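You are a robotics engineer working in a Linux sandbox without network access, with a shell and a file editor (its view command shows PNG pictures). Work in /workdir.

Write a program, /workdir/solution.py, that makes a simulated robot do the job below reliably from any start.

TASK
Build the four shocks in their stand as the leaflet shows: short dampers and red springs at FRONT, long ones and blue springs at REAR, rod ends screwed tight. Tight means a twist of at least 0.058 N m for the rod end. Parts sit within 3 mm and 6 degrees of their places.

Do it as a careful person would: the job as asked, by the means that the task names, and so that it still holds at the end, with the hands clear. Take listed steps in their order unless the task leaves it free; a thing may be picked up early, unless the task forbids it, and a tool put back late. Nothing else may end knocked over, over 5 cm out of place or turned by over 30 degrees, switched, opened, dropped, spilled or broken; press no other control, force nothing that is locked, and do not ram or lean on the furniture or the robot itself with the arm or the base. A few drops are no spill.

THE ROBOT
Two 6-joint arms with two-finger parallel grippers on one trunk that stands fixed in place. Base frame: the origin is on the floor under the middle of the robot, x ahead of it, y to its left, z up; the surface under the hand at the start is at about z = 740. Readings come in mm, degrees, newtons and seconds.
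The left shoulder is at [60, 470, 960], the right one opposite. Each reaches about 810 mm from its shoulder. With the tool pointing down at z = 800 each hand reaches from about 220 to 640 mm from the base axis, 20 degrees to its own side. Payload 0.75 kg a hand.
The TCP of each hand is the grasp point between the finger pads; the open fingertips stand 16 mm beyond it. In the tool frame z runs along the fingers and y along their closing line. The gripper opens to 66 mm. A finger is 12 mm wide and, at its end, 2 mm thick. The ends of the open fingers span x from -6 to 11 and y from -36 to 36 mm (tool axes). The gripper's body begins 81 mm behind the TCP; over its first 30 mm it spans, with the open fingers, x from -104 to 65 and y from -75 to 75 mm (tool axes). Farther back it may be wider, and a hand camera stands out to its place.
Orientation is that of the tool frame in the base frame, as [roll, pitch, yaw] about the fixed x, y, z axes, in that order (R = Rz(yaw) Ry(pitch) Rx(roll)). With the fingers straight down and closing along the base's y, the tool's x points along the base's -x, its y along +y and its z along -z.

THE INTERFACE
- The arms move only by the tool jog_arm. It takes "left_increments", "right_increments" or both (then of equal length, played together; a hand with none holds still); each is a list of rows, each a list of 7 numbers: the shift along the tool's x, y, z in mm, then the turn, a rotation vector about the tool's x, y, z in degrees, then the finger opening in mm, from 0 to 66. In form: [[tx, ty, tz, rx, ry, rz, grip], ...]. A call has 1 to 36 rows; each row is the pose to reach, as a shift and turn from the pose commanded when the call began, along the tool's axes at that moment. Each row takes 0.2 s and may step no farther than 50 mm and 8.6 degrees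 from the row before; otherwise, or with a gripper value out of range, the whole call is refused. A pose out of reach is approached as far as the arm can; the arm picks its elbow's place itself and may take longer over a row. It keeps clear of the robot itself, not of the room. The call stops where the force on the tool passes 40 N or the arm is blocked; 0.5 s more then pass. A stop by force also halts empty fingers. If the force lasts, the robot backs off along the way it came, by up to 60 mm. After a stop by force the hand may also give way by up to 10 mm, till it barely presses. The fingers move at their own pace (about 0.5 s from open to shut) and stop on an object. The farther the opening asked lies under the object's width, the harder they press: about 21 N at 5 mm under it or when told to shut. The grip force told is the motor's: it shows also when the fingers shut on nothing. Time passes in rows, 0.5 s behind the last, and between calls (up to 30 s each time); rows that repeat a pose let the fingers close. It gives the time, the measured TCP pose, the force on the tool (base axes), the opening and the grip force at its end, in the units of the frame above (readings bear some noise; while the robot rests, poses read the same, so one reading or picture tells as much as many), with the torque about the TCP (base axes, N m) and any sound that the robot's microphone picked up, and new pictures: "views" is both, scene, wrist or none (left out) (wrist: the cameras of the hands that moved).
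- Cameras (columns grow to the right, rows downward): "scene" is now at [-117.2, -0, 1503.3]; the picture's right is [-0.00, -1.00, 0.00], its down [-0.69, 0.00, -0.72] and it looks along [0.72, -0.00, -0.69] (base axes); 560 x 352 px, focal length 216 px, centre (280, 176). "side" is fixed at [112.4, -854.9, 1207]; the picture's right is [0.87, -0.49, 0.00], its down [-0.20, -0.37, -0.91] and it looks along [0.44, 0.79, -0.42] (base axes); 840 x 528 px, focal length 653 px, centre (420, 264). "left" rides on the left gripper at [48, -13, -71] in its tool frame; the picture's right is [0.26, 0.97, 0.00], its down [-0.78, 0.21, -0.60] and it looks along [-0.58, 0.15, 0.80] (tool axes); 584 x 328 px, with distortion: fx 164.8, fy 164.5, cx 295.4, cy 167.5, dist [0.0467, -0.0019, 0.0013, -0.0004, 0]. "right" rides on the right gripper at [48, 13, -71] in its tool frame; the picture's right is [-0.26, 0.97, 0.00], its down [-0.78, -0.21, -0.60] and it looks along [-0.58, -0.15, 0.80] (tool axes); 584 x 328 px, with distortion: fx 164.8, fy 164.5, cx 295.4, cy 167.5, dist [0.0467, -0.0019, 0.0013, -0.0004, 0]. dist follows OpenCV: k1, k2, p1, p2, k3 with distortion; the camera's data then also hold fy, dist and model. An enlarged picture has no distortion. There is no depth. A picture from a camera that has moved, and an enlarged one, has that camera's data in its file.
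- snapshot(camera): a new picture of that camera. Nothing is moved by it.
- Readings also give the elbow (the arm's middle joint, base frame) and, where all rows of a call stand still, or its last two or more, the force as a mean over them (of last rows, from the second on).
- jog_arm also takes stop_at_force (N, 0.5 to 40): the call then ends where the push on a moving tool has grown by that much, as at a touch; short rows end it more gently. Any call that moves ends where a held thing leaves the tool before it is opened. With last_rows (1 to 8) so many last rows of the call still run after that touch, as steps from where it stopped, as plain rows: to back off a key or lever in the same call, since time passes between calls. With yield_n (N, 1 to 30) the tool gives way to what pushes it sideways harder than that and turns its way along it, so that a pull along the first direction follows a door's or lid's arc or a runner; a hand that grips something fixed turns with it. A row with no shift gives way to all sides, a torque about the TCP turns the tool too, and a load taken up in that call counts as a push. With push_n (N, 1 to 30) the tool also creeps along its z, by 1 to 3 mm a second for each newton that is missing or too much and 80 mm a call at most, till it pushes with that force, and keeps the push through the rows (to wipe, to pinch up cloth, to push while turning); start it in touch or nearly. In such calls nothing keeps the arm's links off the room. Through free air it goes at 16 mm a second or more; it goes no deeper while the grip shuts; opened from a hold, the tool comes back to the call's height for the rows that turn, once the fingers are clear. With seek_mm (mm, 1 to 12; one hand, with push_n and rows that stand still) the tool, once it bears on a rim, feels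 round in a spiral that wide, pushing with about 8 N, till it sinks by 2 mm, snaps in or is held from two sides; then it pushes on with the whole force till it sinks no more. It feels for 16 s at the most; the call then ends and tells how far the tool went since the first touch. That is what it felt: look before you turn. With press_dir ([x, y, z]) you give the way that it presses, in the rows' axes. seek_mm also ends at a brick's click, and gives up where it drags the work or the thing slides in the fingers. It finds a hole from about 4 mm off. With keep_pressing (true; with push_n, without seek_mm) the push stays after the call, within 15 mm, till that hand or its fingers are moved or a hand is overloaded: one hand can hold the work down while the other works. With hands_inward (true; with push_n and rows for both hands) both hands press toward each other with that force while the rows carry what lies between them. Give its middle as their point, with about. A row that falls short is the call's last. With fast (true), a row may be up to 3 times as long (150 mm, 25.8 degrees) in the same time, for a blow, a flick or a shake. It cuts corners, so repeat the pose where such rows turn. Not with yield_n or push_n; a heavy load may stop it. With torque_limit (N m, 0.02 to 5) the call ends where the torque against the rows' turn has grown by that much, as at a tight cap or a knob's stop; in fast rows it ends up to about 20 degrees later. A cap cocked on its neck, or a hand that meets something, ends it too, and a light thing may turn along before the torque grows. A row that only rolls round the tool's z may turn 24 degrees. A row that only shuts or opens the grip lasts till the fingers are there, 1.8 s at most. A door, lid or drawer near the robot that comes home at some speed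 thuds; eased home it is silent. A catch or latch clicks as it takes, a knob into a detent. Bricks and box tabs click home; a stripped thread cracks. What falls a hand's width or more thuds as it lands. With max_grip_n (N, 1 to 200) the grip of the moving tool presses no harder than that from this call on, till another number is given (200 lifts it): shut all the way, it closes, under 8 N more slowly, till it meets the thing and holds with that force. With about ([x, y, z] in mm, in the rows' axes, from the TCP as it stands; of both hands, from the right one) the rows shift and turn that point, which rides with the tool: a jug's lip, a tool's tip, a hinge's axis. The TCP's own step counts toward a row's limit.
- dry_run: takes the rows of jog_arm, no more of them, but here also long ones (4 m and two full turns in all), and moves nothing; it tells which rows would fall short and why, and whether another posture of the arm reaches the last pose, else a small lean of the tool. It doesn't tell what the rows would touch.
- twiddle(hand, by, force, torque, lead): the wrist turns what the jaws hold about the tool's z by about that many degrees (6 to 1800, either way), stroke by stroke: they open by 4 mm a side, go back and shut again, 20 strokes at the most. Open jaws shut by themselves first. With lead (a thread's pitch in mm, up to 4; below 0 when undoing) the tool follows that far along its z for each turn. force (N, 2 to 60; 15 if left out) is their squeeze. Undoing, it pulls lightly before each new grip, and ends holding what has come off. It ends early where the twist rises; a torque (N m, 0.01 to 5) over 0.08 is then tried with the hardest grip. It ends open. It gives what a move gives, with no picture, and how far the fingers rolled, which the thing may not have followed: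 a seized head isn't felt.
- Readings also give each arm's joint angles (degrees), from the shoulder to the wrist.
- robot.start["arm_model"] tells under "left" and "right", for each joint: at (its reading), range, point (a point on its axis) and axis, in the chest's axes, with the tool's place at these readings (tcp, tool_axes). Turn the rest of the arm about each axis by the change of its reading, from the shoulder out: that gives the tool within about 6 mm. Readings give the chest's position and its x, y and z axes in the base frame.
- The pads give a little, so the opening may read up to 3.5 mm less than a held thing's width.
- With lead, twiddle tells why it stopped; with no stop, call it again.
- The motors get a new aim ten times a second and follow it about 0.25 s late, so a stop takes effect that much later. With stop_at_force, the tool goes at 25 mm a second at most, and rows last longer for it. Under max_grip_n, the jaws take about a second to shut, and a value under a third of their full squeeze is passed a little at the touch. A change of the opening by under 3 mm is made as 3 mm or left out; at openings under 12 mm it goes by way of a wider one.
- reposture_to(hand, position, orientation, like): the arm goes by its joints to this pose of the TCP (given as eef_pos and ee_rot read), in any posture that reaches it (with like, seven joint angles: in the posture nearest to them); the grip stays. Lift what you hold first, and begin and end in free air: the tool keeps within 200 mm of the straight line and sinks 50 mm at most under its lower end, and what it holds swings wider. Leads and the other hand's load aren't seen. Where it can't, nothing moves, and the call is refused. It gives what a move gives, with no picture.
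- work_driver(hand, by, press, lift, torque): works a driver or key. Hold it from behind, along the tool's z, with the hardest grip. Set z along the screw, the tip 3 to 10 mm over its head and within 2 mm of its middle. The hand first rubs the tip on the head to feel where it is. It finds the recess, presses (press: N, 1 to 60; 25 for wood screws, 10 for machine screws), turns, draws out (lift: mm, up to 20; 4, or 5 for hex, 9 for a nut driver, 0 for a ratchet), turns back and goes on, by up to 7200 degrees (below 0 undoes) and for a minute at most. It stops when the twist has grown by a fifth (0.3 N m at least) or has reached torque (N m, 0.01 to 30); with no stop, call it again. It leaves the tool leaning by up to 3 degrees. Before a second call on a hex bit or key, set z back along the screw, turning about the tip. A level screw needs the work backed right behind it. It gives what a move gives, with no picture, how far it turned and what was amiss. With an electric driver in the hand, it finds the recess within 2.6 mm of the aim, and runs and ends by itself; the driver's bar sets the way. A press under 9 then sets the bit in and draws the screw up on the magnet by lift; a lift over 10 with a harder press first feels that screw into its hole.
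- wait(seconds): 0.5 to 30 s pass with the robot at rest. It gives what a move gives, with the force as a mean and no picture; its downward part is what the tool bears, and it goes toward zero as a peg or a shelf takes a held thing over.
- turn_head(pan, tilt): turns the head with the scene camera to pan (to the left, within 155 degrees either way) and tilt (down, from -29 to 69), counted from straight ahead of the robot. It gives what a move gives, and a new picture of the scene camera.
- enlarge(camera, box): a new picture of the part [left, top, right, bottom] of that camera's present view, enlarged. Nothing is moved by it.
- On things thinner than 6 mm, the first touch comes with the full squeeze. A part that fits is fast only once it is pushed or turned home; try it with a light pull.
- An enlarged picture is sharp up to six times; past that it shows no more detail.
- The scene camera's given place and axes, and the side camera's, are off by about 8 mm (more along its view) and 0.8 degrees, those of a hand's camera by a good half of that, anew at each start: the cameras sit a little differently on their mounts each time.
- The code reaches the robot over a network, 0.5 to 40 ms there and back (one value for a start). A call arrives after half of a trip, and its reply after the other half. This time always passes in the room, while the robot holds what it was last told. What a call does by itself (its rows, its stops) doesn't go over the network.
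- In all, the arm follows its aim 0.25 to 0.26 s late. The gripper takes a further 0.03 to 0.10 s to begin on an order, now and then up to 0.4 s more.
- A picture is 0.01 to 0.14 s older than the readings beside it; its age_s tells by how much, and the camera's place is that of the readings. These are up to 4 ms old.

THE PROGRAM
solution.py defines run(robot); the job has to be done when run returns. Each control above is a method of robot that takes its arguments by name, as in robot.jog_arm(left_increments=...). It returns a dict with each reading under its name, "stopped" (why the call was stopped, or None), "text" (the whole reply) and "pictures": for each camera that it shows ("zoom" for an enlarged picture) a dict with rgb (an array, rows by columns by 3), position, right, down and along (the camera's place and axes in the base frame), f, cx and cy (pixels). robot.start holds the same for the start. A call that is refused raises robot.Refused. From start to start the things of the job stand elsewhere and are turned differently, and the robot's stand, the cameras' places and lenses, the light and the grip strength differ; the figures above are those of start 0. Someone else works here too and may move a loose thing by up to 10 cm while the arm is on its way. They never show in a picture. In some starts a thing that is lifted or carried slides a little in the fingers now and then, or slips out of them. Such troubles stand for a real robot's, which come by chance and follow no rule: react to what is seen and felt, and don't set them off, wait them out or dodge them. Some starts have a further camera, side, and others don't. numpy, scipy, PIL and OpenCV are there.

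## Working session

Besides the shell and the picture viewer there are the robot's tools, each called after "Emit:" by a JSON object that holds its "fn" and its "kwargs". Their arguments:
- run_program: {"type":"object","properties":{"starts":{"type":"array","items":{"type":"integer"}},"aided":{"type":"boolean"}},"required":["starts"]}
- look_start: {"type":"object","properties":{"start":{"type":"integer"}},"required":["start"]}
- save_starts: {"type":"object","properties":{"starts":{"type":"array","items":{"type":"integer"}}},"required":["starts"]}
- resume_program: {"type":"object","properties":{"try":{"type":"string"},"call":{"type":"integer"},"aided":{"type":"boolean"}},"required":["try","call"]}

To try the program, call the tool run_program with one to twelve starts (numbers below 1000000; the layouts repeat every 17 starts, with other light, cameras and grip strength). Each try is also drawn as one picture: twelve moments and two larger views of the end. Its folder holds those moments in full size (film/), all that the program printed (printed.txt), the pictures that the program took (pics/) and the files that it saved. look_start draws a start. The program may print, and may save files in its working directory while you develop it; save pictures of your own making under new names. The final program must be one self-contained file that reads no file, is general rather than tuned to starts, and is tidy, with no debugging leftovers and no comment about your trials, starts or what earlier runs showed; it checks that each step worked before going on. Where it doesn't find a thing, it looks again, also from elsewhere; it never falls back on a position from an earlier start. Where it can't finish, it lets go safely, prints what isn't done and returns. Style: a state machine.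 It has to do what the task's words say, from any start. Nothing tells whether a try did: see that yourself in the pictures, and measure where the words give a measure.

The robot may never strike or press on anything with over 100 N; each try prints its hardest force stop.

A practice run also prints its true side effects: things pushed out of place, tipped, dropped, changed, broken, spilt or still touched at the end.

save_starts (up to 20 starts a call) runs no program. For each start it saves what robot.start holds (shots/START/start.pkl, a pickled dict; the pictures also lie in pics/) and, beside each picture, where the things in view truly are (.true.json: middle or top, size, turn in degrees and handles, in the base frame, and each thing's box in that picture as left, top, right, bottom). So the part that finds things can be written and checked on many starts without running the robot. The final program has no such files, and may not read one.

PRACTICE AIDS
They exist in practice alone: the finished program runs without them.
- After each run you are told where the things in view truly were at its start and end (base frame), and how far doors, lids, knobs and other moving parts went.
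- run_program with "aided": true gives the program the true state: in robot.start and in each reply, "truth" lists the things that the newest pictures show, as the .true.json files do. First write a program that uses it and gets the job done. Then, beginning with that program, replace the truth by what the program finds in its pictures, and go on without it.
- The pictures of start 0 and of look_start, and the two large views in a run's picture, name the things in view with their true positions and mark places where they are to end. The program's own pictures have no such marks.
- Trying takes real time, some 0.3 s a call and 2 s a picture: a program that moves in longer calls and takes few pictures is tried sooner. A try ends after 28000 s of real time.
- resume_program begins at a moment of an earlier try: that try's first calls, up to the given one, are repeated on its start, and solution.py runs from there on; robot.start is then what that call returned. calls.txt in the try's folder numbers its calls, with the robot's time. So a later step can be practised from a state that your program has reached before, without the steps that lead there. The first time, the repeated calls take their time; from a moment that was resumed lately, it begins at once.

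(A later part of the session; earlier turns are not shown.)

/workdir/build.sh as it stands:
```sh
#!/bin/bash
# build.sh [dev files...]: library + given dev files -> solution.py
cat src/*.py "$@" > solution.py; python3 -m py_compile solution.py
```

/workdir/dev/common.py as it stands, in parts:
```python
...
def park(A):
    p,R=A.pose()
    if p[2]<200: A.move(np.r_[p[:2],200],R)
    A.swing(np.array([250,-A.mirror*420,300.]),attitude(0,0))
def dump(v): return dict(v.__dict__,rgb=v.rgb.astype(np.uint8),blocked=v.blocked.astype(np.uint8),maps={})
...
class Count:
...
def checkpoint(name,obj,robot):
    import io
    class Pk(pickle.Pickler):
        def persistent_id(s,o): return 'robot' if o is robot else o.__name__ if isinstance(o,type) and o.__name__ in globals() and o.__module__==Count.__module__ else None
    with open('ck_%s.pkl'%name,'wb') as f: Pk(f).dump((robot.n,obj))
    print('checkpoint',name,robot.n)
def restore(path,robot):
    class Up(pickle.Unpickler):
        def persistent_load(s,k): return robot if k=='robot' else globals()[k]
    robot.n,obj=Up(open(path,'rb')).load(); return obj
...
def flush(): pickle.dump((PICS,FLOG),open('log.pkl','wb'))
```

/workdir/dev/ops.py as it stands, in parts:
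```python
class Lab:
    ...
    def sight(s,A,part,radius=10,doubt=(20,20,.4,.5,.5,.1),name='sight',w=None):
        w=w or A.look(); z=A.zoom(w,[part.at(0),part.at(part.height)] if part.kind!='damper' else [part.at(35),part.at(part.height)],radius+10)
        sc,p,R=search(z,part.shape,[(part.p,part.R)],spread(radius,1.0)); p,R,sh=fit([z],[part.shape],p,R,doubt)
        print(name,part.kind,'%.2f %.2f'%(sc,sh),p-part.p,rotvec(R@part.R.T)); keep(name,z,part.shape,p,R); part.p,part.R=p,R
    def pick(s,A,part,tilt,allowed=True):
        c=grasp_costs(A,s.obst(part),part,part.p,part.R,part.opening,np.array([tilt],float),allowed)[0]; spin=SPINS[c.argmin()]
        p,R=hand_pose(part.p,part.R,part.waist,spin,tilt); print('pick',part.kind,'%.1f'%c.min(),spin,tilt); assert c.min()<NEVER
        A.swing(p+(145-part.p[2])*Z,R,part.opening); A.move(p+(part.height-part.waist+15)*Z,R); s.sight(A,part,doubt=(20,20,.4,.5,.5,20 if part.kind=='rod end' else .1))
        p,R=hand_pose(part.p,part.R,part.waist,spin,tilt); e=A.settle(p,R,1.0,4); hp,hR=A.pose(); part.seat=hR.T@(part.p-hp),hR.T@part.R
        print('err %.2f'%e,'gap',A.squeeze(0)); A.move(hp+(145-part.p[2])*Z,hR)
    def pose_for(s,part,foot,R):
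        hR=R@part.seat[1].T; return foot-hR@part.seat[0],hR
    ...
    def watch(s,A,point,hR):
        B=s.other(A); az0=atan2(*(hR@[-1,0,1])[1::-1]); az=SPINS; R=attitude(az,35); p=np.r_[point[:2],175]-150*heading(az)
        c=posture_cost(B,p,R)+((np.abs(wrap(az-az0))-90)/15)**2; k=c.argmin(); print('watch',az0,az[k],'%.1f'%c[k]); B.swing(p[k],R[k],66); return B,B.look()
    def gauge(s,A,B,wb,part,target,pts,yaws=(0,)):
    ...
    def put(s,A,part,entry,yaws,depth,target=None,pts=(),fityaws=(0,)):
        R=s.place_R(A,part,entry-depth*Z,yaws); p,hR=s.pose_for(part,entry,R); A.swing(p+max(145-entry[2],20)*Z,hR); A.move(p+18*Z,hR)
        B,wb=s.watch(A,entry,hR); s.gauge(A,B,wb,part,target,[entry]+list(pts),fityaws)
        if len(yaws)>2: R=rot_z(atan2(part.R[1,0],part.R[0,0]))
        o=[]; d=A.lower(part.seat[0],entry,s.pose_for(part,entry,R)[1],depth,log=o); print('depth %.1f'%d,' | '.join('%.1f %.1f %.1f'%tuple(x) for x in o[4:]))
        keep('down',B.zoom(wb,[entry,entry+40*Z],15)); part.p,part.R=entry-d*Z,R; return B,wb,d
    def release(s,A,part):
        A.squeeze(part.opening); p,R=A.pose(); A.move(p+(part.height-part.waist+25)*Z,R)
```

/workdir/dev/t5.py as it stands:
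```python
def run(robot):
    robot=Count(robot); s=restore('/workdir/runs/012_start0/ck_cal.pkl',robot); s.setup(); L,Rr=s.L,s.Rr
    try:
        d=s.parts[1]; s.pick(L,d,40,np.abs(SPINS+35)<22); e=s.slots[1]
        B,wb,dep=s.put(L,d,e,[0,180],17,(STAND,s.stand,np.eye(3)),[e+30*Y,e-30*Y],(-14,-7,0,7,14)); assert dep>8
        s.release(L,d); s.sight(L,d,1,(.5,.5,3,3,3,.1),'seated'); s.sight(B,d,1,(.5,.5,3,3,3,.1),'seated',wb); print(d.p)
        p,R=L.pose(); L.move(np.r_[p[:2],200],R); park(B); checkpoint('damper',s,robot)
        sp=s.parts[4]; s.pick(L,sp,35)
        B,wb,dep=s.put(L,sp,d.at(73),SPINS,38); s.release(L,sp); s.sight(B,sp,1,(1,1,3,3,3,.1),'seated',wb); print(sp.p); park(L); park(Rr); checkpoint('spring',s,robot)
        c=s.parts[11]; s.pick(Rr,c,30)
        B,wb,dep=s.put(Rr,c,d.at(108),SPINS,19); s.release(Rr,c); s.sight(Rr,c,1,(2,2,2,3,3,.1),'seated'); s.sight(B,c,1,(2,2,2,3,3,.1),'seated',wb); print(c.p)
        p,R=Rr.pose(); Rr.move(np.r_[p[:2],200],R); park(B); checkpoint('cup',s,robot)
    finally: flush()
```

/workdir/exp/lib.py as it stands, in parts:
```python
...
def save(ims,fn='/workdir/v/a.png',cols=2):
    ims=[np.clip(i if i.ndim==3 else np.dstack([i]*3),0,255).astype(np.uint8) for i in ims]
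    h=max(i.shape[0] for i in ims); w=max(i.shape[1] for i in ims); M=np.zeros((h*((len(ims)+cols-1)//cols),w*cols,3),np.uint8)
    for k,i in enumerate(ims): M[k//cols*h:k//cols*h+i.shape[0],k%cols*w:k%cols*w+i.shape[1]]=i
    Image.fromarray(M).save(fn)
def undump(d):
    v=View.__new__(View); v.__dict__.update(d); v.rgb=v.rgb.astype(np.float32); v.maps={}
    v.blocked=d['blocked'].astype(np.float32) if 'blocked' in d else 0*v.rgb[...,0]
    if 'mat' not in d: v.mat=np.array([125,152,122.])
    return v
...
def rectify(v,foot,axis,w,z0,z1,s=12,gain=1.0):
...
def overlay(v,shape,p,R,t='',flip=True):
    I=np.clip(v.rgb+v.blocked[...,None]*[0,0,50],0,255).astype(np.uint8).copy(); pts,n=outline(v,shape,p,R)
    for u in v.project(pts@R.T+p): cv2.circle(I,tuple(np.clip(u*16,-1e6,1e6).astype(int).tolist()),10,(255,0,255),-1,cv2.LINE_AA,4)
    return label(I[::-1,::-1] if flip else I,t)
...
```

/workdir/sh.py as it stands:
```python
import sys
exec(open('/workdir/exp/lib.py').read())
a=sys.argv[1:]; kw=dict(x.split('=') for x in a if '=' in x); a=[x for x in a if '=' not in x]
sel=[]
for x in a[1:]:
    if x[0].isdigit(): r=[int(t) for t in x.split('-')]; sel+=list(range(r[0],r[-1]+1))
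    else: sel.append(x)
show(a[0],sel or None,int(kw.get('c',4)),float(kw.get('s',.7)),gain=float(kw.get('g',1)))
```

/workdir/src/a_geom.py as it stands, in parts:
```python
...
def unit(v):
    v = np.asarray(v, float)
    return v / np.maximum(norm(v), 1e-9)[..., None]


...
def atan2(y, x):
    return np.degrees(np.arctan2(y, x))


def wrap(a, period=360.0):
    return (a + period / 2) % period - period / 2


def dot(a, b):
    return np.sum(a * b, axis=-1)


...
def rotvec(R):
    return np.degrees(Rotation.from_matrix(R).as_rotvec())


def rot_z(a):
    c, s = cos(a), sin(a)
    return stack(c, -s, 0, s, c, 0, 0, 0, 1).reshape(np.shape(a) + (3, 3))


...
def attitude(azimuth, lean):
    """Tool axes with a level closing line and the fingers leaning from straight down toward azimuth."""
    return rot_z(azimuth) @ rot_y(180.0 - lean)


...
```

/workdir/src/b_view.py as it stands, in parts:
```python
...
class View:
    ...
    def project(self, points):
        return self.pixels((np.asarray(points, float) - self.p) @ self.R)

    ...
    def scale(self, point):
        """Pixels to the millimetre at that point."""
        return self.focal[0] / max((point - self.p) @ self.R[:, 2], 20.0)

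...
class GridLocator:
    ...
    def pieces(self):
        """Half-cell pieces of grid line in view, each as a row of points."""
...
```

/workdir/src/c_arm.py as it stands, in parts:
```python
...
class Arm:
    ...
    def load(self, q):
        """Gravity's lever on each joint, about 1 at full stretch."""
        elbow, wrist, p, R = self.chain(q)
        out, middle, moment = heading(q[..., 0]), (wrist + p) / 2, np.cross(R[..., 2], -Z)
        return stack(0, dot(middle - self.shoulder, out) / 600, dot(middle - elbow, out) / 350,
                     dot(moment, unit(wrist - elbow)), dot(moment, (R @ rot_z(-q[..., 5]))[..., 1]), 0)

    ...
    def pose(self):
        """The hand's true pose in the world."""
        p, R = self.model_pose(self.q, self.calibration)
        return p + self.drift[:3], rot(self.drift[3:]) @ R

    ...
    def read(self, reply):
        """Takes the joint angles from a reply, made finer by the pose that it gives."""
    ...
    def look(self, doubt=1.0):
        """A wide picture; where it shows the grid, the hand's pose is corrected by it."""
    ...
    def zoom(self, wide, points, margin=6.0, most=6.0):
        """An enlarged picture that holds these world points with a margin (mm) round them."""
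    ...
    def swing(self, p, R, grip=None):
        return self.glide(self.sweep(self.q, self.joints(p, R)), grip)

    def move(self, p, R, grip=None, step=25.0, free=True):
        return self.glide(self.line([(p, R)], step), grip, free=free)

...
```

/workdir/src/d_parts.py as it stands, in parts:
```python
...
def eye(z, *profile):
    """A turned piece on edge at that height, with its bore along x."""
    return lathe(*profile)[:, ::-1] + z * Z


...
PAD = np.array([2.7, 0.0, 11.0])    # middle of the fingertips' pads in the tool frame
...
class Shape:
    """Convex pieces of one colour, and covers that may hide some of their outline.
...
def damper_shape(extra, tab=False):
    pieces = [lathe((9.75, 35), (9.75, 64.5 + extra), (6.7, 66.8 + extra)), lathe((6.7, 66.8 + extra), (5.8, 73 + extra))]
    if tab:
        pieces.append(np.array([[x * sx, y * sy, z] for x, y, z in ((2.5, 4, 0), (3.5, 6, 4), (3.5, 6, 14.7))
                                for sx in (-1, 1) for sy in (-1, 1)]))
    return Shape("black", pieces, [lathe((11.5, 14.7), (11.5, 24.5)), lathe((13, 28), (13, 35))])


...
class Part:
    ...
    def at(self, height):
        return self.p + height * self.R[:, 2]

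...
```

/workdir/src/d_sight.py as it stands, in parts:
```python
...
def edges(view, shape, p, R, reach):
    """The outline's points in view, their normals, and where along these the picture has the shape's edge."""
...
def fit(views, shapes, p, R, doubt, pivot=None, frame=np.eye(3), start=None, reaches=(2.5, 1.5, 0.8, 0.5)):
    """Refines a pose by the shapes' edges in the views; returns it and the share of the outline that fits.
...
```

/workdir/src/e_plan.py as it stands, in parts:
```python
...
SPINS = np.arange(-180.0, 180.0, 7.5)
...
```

View /workdir/v/a.png

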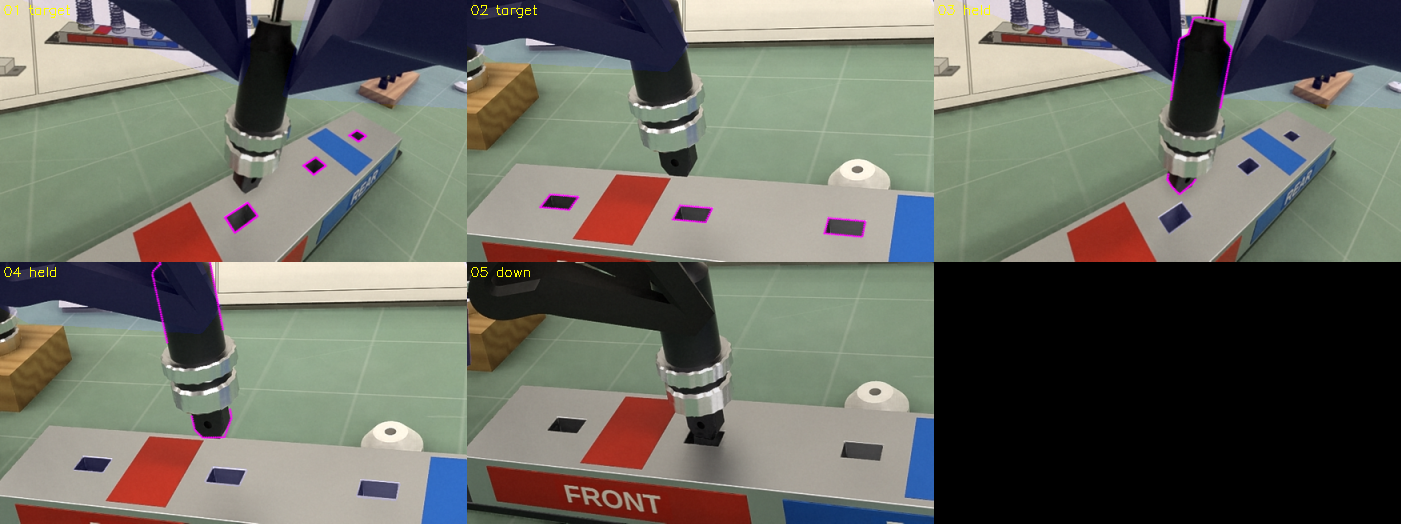

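```bash
cd /workdir && cat > exp/z1.py <<'E'
exec(open('/workdir/exp/lib.py').read())
P=list(pickle.load(open('runs/020_start0/log.pkl','rb'))[0].values())
Q=list(pickle.load(open('runs/012_start0/log.pkl','rb'))[0].values())
ims=[]
for (d,pts),c,h in [(P[3],(275,100),35),(P[4],(322,130),35),(P[5],(287,118),40),(Q[2],(292,70),50),(Q[3],(255,60),50),(Q[5],(295,110),45)]:
    I=d['rgb'][c[1]-h:c[1]+h,c[0]-h:c[0]+h]; k=440/(2*h); I=cv2.resize((255*(I/255)**.5).astype(np.uint8),(440,440),interpolation=cv2.INTER_CUBIC)
    if pts is not None:
        for u in (undump(d).project(pts)+.5-[c[0]-h,c[1]-h])*k-.5: cv2.circle(I,tuple(u.astype(int).tolist()),1,(255,0,255),-1)
    ims.append(I[::-1,::-1])
save(ims,cols=3)
E
python3 exp/z1.py
```

```text
(no output)
```

View /workdir/v/a.png

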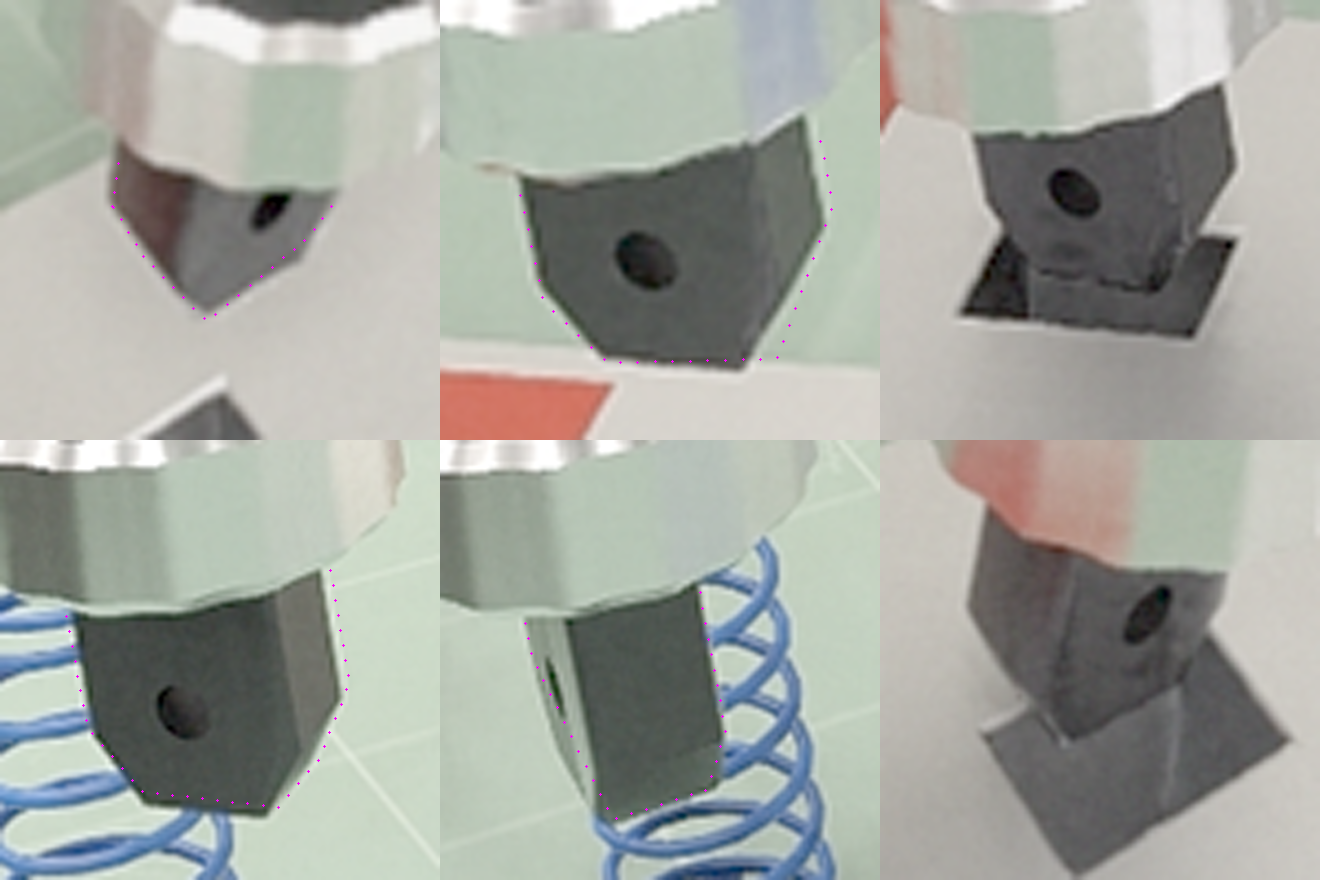

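```bash
cd /workdir && cat > exp/z2.py <<'E'
exec(open('/workdir/exp/lib.py').read())
P=list(pickle.load(open('runs/020_start0/log.pkl','rb'))[0].values())
Q=list(pickle.load(open('runs/012_start0/log.pkl','rb'))[0].values())
def shape(x):
    t,w,tw,h,z0=x; s=damper_shape(0); s.pieces.append(np.array([[t*sx,y*sy,z] for y,z in((tw,z0),(w,h),(w,14.7)) for sx in(-1,1) for sy in(-1,1)])); return s
sets=[]
R=attitude(-52.5,40); sets.append(([undump(Q[i][0]) for i in(1,2,3)],PAD-54*R.T@Z,R.T@rot_z(-3),PAD))
p=np.array([504,-24,43.5]); sets.append(([undump(P[i][0]) for i in(3,4)],p,rot_z(-3),p+54*Z))
def ev(x,pr=False):
    e=[]; sh=shape(x); tab=Shape('black',sh.pieces[-1:],sh.covers)
    for k,(vs,p,R,piv) in enumerate(sets):
        q,S,s=fit(vs,[sh],p,R,[3,3,3,5,5,5],pivot=piv,reaches=(2.5,2.5,1.5,.8,.5)); ee=[]
        for v in vs:
            pts,n,seen,ql=edges(v,tab,q,S,1.0); ee+=list(np.minimum(np.abs(seen-dot(v.project(pts@S.T+q),n))/v.scale(q),.5)[ql>.3])
        e+=ee
        if pr: print(x,q-p,rotvec(R.T@S),s,np.mean(ee))
    return np.mean(e)
x=np.array([3.5,6,3.5,4,0.])
for it in range(3):
    for j in range(5):
        c=[x+d*np.eye(5)[j] for d in np.arange(-.4,.41,.1)*(2 if j==3 else 1)]; x=c[np.argmin([ev(y) for y in c])]
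    ev(x,True)
E
time python3 exp/z2.py
```

```text
[ 3.1  6.   3.4  3.8 -0. ] [1.29 0.91 0.35] [ 0.96 -1.42 -5.37] 0.6697819314641744 0.13650374088203562
[ 3.1  6.   3.4  3.8 -0. ] [1.01 2.32 1.05] [-0.55  0.35  2.23] 0.9148936170212766 0.08731446819776566
[ 3.1  6.   3.4  3.8 -0. ] [1.29 0.91 0.35] [ 0.96 -1.42 -5.37] 0.6697819314641744 0.1365037408820402
[ 3.1  6.   3.4  3.8 -0. ] [1.01 2.32 1.05] [-0.55  0.35  2.23] 0.9148936170212766 0.08731446819776474
[ 3.1  6.   3.4  3.8 -0. ] [1.29 0.91 0.35] [ 0.96 -1.42 -5.37] 0.6697819314641744 0.13650374088203682
[ 3.1  6.   3.4  3.8 -0. ] [1.01 2.32 1.05] [-0.55  0.35  2.23] 0.9148936170212766 0.08731446819776643
real	0m7.294s
user	0m7.378s
sys	0m0.078s
```

```bash
cd /workdir && sed -i 's/for x, y, z in ((2.5, 4, 0), (3.5, 6, 4), (3.5, 6, 14.7))/for x, y, z in ((3.1, 3.4, 0), (3.1, 6, 3.8), (3.1, 6, 14.7))/' src/d_parts.py && python3 - <<'E'
s=open('dev/t5.py').read()
s=s.replace("; e=s.slots[1]\n","""; e=s.slots[1]
        spot=np.array([350,0,125.]); R=attitude(85,45); Rr.swing(spot+25*Z-R@[10,0,50],R); wb=Rr.look(); TAB=[]
        for az in (10,-15,-40,-65,-90,-115):
            hR=attitude(az,40); L.swing(spot-hR@d.seat[0],hR); hp,hR=L.pose(); f=hp+hR@d.seat[0]
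            TAB.append((dump(Rr.zoom(wb,[f,f+35*Z],4)),f,hR@d.seat[1]))
        pickle.dump(TAB,open('tab.pkl','wb')); park(Rr)
""")
open('dev/t5b.py','w').write(s)
E
./build.sh dev/common.py dev/ops.py dev/t5b.py
```

```text
(no output)
```

Emit:
{"fn": "resume_program", "kwargs": {"try": "012_start0", "call": 46}}

```text
start 0: the program ran to its end; ended at 305 s after 160 calls; force stops 0; side effects: none; picture: runs/021_start0/film.png
truly, at the start (base frame, mm): short damper middle [596.0, 191.0, 801.0], turned -100.0 degrees; red spring middle [484.0, 225.0, 769.0], turned -122.0 degrees; spring cup middle [481.0, -481.0, 747.0], turned -16.0 degrees; short damper middle [597.0, 287.0, 801.0], turned -93.0 degrees; red spring middle [359.0, 242.0, 769.0], turned -51.0 degrees; spring cup middle [553.0, -74.0, 747.0], turned 103.0 degrees; long damper middle [596.0, 239.0, 809.0], turned -86.0 degrees; blue spring middle [400.0, 164.0, 777.0], turned 67.0 degrees; spring cup middle [305.0, -265.0, 747.0], turned -77.0 degrees; long damper middle [595.0, 143.0, 809.0], turned -79.0 degrees; blue spring middle [509.0, 155.0, 777.0], turned 105.0 degrees; spring cup middle [447.0, -57.0, 747.0], turned -5.0 degrees; rod end middle [545.0, -289.0, 766.0], turned -97.0 degrees; rod end middle [549.0, -331.0, 766.0], turned -87.0 degrees; rod end middle [553.0, -372.0, 766.0], turned -77.0 degrees; rod end middle [579.0, -476.0, 745.0], turned -148.0 degrees
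truly, at the end (base frame, mm): short damper middle [596.0, 191.0, 801.0], turned -100.0 degrees; red spring middle [505.0, -22.0, 814.0], turned -8.0 degrees; spring cup middle [481.0, -481.0, 747.0], turned -16.0 degrees; short damper middle [505.0, -22.0, 805.0], turned -90.0 degrees; red spring middle [359.0, 242.0, 769.0], turned -51.0 degrees; spring cup middle [553.0, -74.0, 747.0], turned 103.0 degrees; long damper middle [596.0, 239.0, 809.0], turned -86.0 degrees; blue spring middle [400.0, 164.0, 777.0], turned 67.0 degrees; spring cup middle [305.0, -265.0, 747.0], turned -77.0 degrees; long damper middle [595.0, 143.0, 809.0], turned -79.0 degrees; blue spring middle [509.0, 155.0, 777.0], turned 105.0 degrees; spring cup middle [664.0, -4.0, 747.0], turned -169.0 degrees; rod end middle [545.0, -289.0, 766.0], turned -97.0 degrees; rod end middle [549.0, -331.0, 766.0], turned -87.0 degrees; rod end middle [553.0, -372.0, 766.0], turned -77.0 degrees; rod end middle [579.0, -476.0, 745.0], turned -148.0 degrees
pick damper 0.6 -52.5 40
sight damper 0.89 0.87 [ 2.51 -1.83 -0.34] [ 0.01 -0.06  0.  ]
err 0.87 gap 18.2
place cost 2.3 yaw 0
watch -52.196687339586525 30.0 0.6
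 reg 0.96 [ 0.04 -0.04 -0.23]
 reg 0.97 [ 0.7   0.22 -0.11]
held damper 0.89 [0.22 0.41 0.78] [-0.08 -0.28 -0.71]
depth 13.7 0.5 -0.2 5.8 | -0.3 -0.3 2.1 | -0.7 -0.4 0.3 | -0.6 -0.3 -0.1 | -0.7 -0.3 -1.1 | -0.4 -0.3 -1.5 | -0.2 -0.4 -2.7 | 0.1 -0.4 -2.8 | 0.1 -0.1 -3.9 | -0.1 -0.4 -5.7 | -0.5 -0.8 -8.4 | -0.4 -0.8 -10.7 | 0.3 -0.7 -11.3 | 0.5 -0.6 -13.9 | 0.8 -0.6 -13.9 | 1.8 -0.7 -13.7
seated damper 0.75 0.74 [-0.18  0.79 -1.96] [1.43 0.95 0.  ]
seated damper 0.95 0.88 [ 0.35  0.31 -0.01] [-1.69  0.71  0.  ]
[505.67 -21.39   9.81]
checkpoint damper 107
pick spring 0.3 -150.0 35
sight spring 0.95 0.96 [ 2.61 -1.69 -0.23] [-0.4   0.36 -0.  ]
err 0.63 gap 23.9
place cost 0.0 yaw 105.0
watch -44.92632665907873 30.0 1.3
held spring 0.89 [ 0.14 -1.28  2.02] [-0.39 -0.42  0.  ]
depth 35.5 0.1 -0.9 5.9 | 0.1 -0.9 4.0 | -0.4 -0.2 1.2 | -0.3 -0.0 0.8 | 0.1 0.0 0.2 | -0.0 0.2 -1.4 | 0.2 0.2 -1.7 | 0.2 0.0 -2.4 | -0.1 0.1 -3.2 | 0.0 -0.1 -3.9 | -0.5 0.0 -6.7 | -0.2 0.1 -8.9 | -0.1 -0.0 -11.1 | 0.9 -0.0 -12.5 | 1.3 0.1 -13.9 | 0.2 0.2 -17.0 | 0.2 -0.1 -19.5 | 0.5 -0.1 -21.6 | 0.3 -0.1 -23.5 | 0.3 -0.1 -25.8 | 0.8 -0.5 -26.3 | 0.7 -1.0 -29.5 | 0.1 -1.1 -33.9 | 0.9 -1.3 -34.8 | 1.3 -1.7 -35.4 | 2.4 -1.4 -35.6 | 3.2 -1.4 -35.5
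seated spring 0.66 0.92 [-0.26  0.   -4.13] [ 0.92 -1.74 -0.  ]
[507.53 -21.05  43.11]
checkpoint spring 164
pick cup 0.4 -30.0 30
sight cup 0.47 0.84 [ 1.64 -0.11 -0.19] [-0.12 -0.07 -0.  ]
err 0.76 gap 23.9
place cost 1.6 yaw 52.5
watch 22.448062599664397 -67.5 0.3
held cup 0.45 [0.15 0.18 0.22] [ 1.74 -0.43 -0.  ]
depth 2.0 -0.7 -0.3 2.3 | 0.1 -0.3 1.9 | 0.0 -1.7 0.5 | 0.6 -1.5 0.3 | 1.6 -1.7 0.5 | 1.1 -1.6 -1.2 | 1.1 -1.8 -1.5 | 1.0 -1.9 -1.9 | 1.4 -1.8 -2.0 | 1.6 -1.9 -2.2 | 2.1 -1.7 -2.0 | 2.8 -1.5 -1.9 | 3.0 -1.9 -2.0
seated cup 0.06 0.09 [ 1.09 -0.02  0.74] [-0.17 -2.64 -0.  ]
seated cup 0.01 0.02 [ 0.21 -0.23  0.73] [0.23 0.34 0.  ]
[510.1  -21.14 117.19]
checkpoint cup 206
```

```bash
cd /workdir && python3 sh.py 021 5 10-19 c=4 s=.65 g=.8
```

```text
(no output)
```

View /workdir/v/a.png

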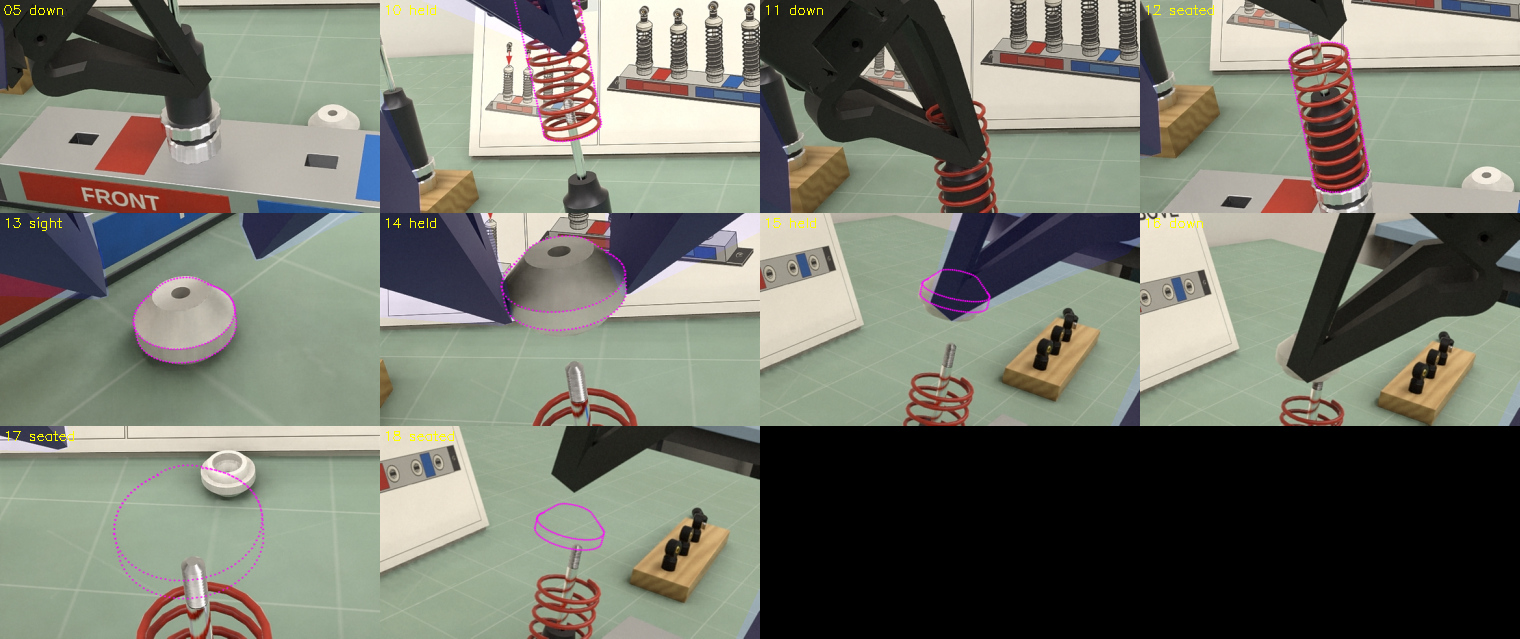

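```bash
cd /workdir && cat > exp/z3.py <<'E'
exec(open('/workdir/exp/lib.py').read())
T=[(undump(d),f,R) for d,f,R in pickle.load(open('runs/021_start0/tab.pkl','rb'))]
def shape(x):
    t,w,tw,h=x[:4]; return Shape('black',[np.array([[t*sx,y*sy,z] for y,z in((tw,0),(w,h),(w,14.7)) for sx in(-1,1) for sy in(-1,1)])],damper_shape(0).covers)
def ev(x,pr=False):
    e=[]; sh=shape(x); ims=[]
    for v,f,R in T:
        ray=unit(f-v.p); a=unit(np.cross(Z,ray)); fr=np.array([a,np.cross(ray,a),ray]).T
        q,S,s=fit([v],[sh],f,R@rot_z(x[4]),[3,3,.01,.01,.01,.01],frame=fr)
        pts,n,seen,ql=edges(v,sh,q,S,1.0); ee=np.minimum(np.abs(seen-dot(v.project(pts@S.T+q),n))/v.scale(q),.5)[ql>.3]; e+=list(ee); 
        if pr: ims.append(overlay(v,sh,q,S)); print((q-f),'%.2f %.3f'%(s,ee.mean()),v.scale(q))
    if pr: print(x); save(ims,cols=3)
    return np.mean(e)
x=np.array([3.1,6,3.4,3.8,0.])
for it in range(3):
    for j in range(5):
        c=[x+d*np.eye(5)[j] for d in np.arange(-.2,.21,.05)*[1,1,1,2,10][j]]; x=c[np.argmin([ev(y) for y in c])]
ev(x,True)
E
python3 exp/z3.py
cat > dev/t7.py <<'E'
def run(robot):
    robot=Count(robot); s=restore('/workdir/runs/021_start0/ck_spring.pkl',robot); L,Rr=s.L,s.Rr
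    try:
        d=s.parts[1]; d.p=s.slots[1]-14.7*Z; d.R=np.eye(3); s.parts[4].p=d.at(34); s.parts[4].R=np.eye(3)
        c=s.parts[11]; s.pick(Rr,c,30)
        B,wb,dep=s.put(Rr,c,d.at(108),SPINS,18); assert dep>10; s.release(Rr,c); c.p=d.at(88); c.R=np.eye(3); s.sight(Rr,c,1,(2,2,2,.3,.3,.1),'seated'); s.sight(B,c,1,(2,2,2,.3,.3,.1),'seated',wb); print(c.p)
        p,R=Rr.pose(); Rr.move(np.r_[p[:2],200],R); park(B); checkpoint('cup',s,robot)
        e=s.parts[12]; s.pick(Rr,e,35,np.abs(wrap(SPINS-90,180))<1)
        entry=d.at(108); hR=attitude(85,35); R=hR@e.seat[1]; R=rot_z(atan2(R[1,0],R[0,0])); p,hR=s.pose_for(e,entry,R); Rr.swing(p+40*Z,hR); Rr.move(p+14*Z,hR)
        B,wb=s.watch(Rr,entry,hR); s.gauge(Rr,B,wb,e,None,[c.p]); checkpoint('hover',s,robot)
    finally: flush()
E
./build.sh dev/common.py dev/ops.py dev/t7.py
```

```text
[-0.19  0.39  0.56] 1.00 0.074 6.057568549551617
[-0.09  0.44  0.53] 1.00 0.028 7.103046506786823
[0.61 0.35 0.67] 1.00 0.053 7.407535442110937
[1.42 0.18 0.66] 0.97 0.153 7.53760436572969
[2.   0.11 0.67] 1.00 0.061 7.703019185752272
[ 2.44 -0.11  0.49] 0.97 0.132 7.754927999573934
[ 3.15  5.8   3.5   3.6  -0.5 ]
```

Emit:
{"fn": "resume_program", "kwargs": {"try": "021_start0", "call": 164}}

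```text
start 0: the program ran to its end; ended at 330 s after 60 calls; force stops 0; side effects: rod end is still touched; picture: runs/022_start0/film.png
truly, at the start (base frame, mm): short damper middle [596.0, 191.0, 801.0], turned -100.0 degrees; red spring middle [484.0, 225.0, 769.0], turned -122.0 degrees; spring cup middle [481.0, -481.0, 747.0], turned -16.0 degrees; short damper middle [597.0, 287.0, 801.0], turned -93.0 degrees; red spring middle [359.0, 242.0, 769.0], turned -51.0 degrees; spring cup middle [553.0, -74.0, 747.0], turned 103.0 degrees; long damper middle [596.0, 239.0, 809.0], turned -86.0 degrees; blue spring middle [400.0, 164.0, 777.0], turned 67.0 degrees; spring cup middle [305.0, -265.0, 747.0], turned -77.0 degrees; long damper middle [595.0, 143.0, 809.0], turned -79.0 degrees; blue spring middle [509.0, 155.0, 777.0], turned 105.0 degrees; spring cup middle [447.0, -57.0, 747.0], turned -5.0 degrees; rod end middle [545.0, -289.0, 766.0], turned -97.0 degrees; rod end middle [549.0, -331.0, 766.0], turned -87.0 degrees; rod end middle [553.0, -372.0, 766.0], turned -77.0 degrees; rod end middle [579.0, -476.0, 745.0], turned -148.0 degrees
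truly, at the end (base frame, mm): short damper middle [596.0, 191.0, 801.0], turned -100.0 degrees; red spring middle [505.0, -22.0, 814.0], turned 175.0 degrees; spring cup middle [481.0, -481.0, 747.0], turned -16.0 degrees; short damper middle [505.0, -22.0, 805.0], turned -90.0 degrees; red spring middle [359.0, 242.0, 769.0], turned -51.0 degrees; spring cup middle [553.0, -74.0, 747.0], turned 103.0 degrees; long damper middle [596.0, 239.0, 809.0], turned -86.0 degrees; blue spring middle [400.0, 164.0, 777.0], turned 67.0 degrees; spring cup middle [305.0, -265.0, 747.0], turned -77.0 degrees; long damper middle [595.0, 143.0, 809.0], turned -79.0 degrees; blue spring middle [509.0, 155.0, 777.0], turned 105.0 degrees; spring cup middle [505.0, -22.0, 849.0], turned 69.0 degrees; rod end middle [509.0, -20.0, 881.0], turned -95.0 degrees; rod end middle [547.0, -331.0, 766.0], turned -85.0 degrees; rod end middle [552.0, -372.0, 766.0], turned -75.0 degrees; rod end middle [579.0, -476.0, 745.0], turned -148.0 degrees
pick cup 0.4 -30.0 30
sight cup 0.33 0.69 [ 1.66 -0.1  -0.2 ] [-0.09 -0.07 -0.  ]
err 0.27 gap 23.9
place cost 1.4 yaw 75.0
watch 45.14306697966616 -37.5 0.6
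held cup 0.41 [0.84 0.59 0.03] [ 1.93 -1.51 -0.  ]
depth 15.9 0.8 0.4 7.7 | 0.7 0.5 4.0 | 1.0 0.2 2.8 | -0.2 -0.6 0.5 | -0.4 -0.6 -1.1 | -1.0 -0.9 -2.3 | -0.9 -1.0 -2.5 | -0.9 -1.0 -2.8 | -0.4 -1.1 -3.1 | -0.5 -1.0 -4.1 | -0.6 -1.4 -6.4 | -0.1 -1.3 -7.7 | -0.2 -1.2 -9.2 | -0.7 -1.4 -11.5 | -0.5 -1.3 -13.7 | -0.7 -1.2 -15.7 | 0.2 -0.8 -15.7 | 0.8 -0.6 -15.9
seated cup 0.41 0.36 [-0.03  0.28  3.04] [-0.  -0.1  0. ]
seated cup 0.49 0.39 [ 2.47 -2.56 -0.58] [0.09 0.15 0.  ]
[507.94 -24.78 101.26]
checkpoint cup 210
pick rod end 0.5 90.0 35
sight rod end 1.00 0.93 [ 2.56  0.17 -0.09] [-0.03  0.07  3.98]
err 0.44 gap 9.6
watch 84.99191372908784 -7.5 0.4
held rod end 0.51 [-0.42 -2.51 -0.16] [-1.25 -0.09 -4.81]
checkpoint hover 224
```

```bash
cd /workdir && python3 sh.py 022 1-9 c=3 s=.8 g=.8
```

```text
(no output)
```

View /workdir/v/a.png

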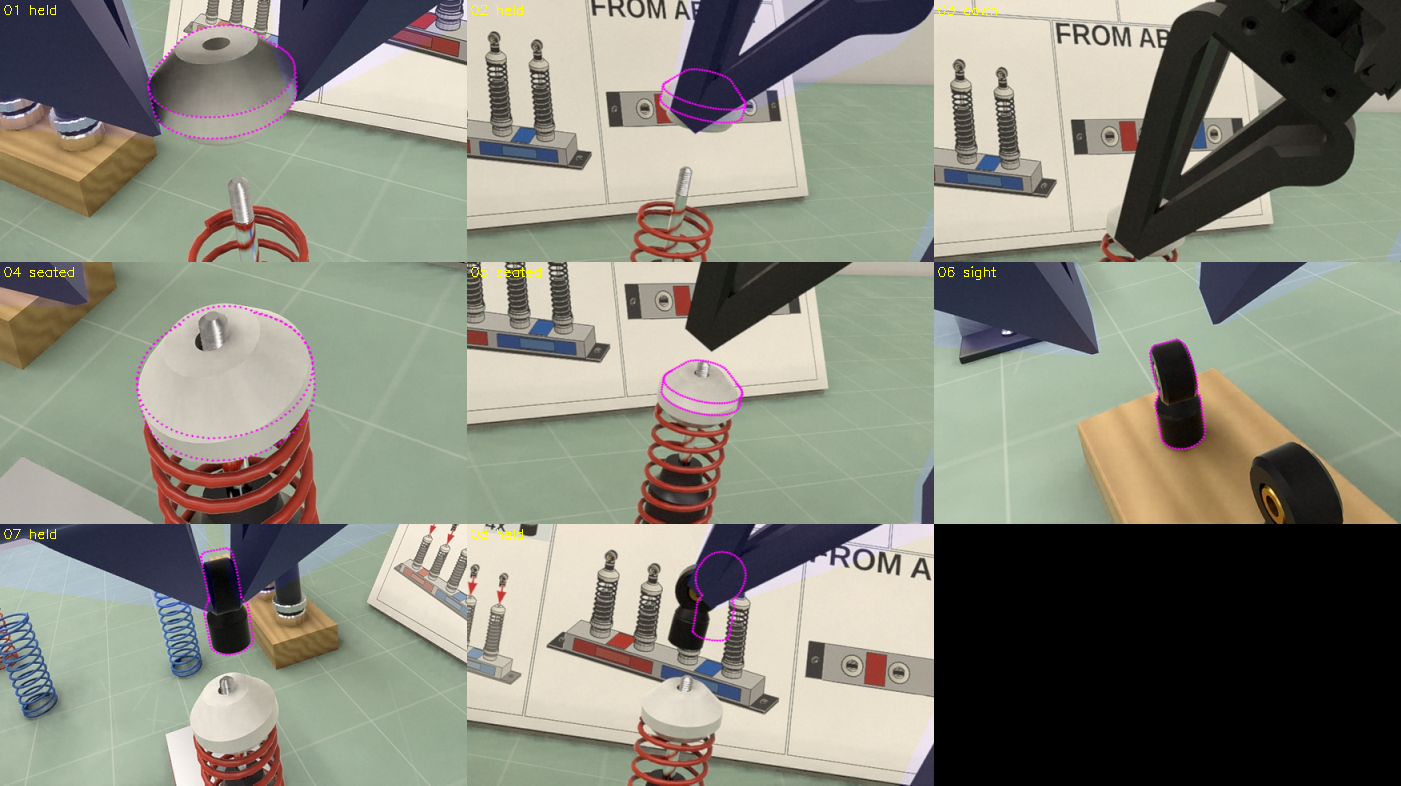

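```bash
cd /workdir && cat > exp/z4.py <<'E'
exec(open('/workdir/exp/lib.py').read())
P=list(pickle.load(open('runs/022_start0/log.pkl','rb'))[0].values())
f=np.array([505.5,-22.5,0]); ims=[rectify(undump(P[i][0]),f,Z,17,90,122,13,.8) for i in(4,5,8)]
ims+=[rectify(undump(P[8][0]),np.array([509.3,-19.5,0]),Z,17,124,156,13,.5),rectify(undump(P[7][0]),np.array([509.3,-19.5,0]),Z,17,124,156,13,.5),rectify(undump(P[2][0]),f,Z,17,90,122,13,.8)]
print([P[i][0]['p'] for i in (4,5,8,7,2)])
save(ims,cols=3)
E
python3 exp/z4.py
```

```text
[array([437.46, -76.49, 189.13]), array([318.95, 107.2 , 206.67]), array([281.7 ,  -3.24, 204.82]), array([ 488.81, -112.66,  191.45]), array([318.85, 107.7 , 205.64])]
```

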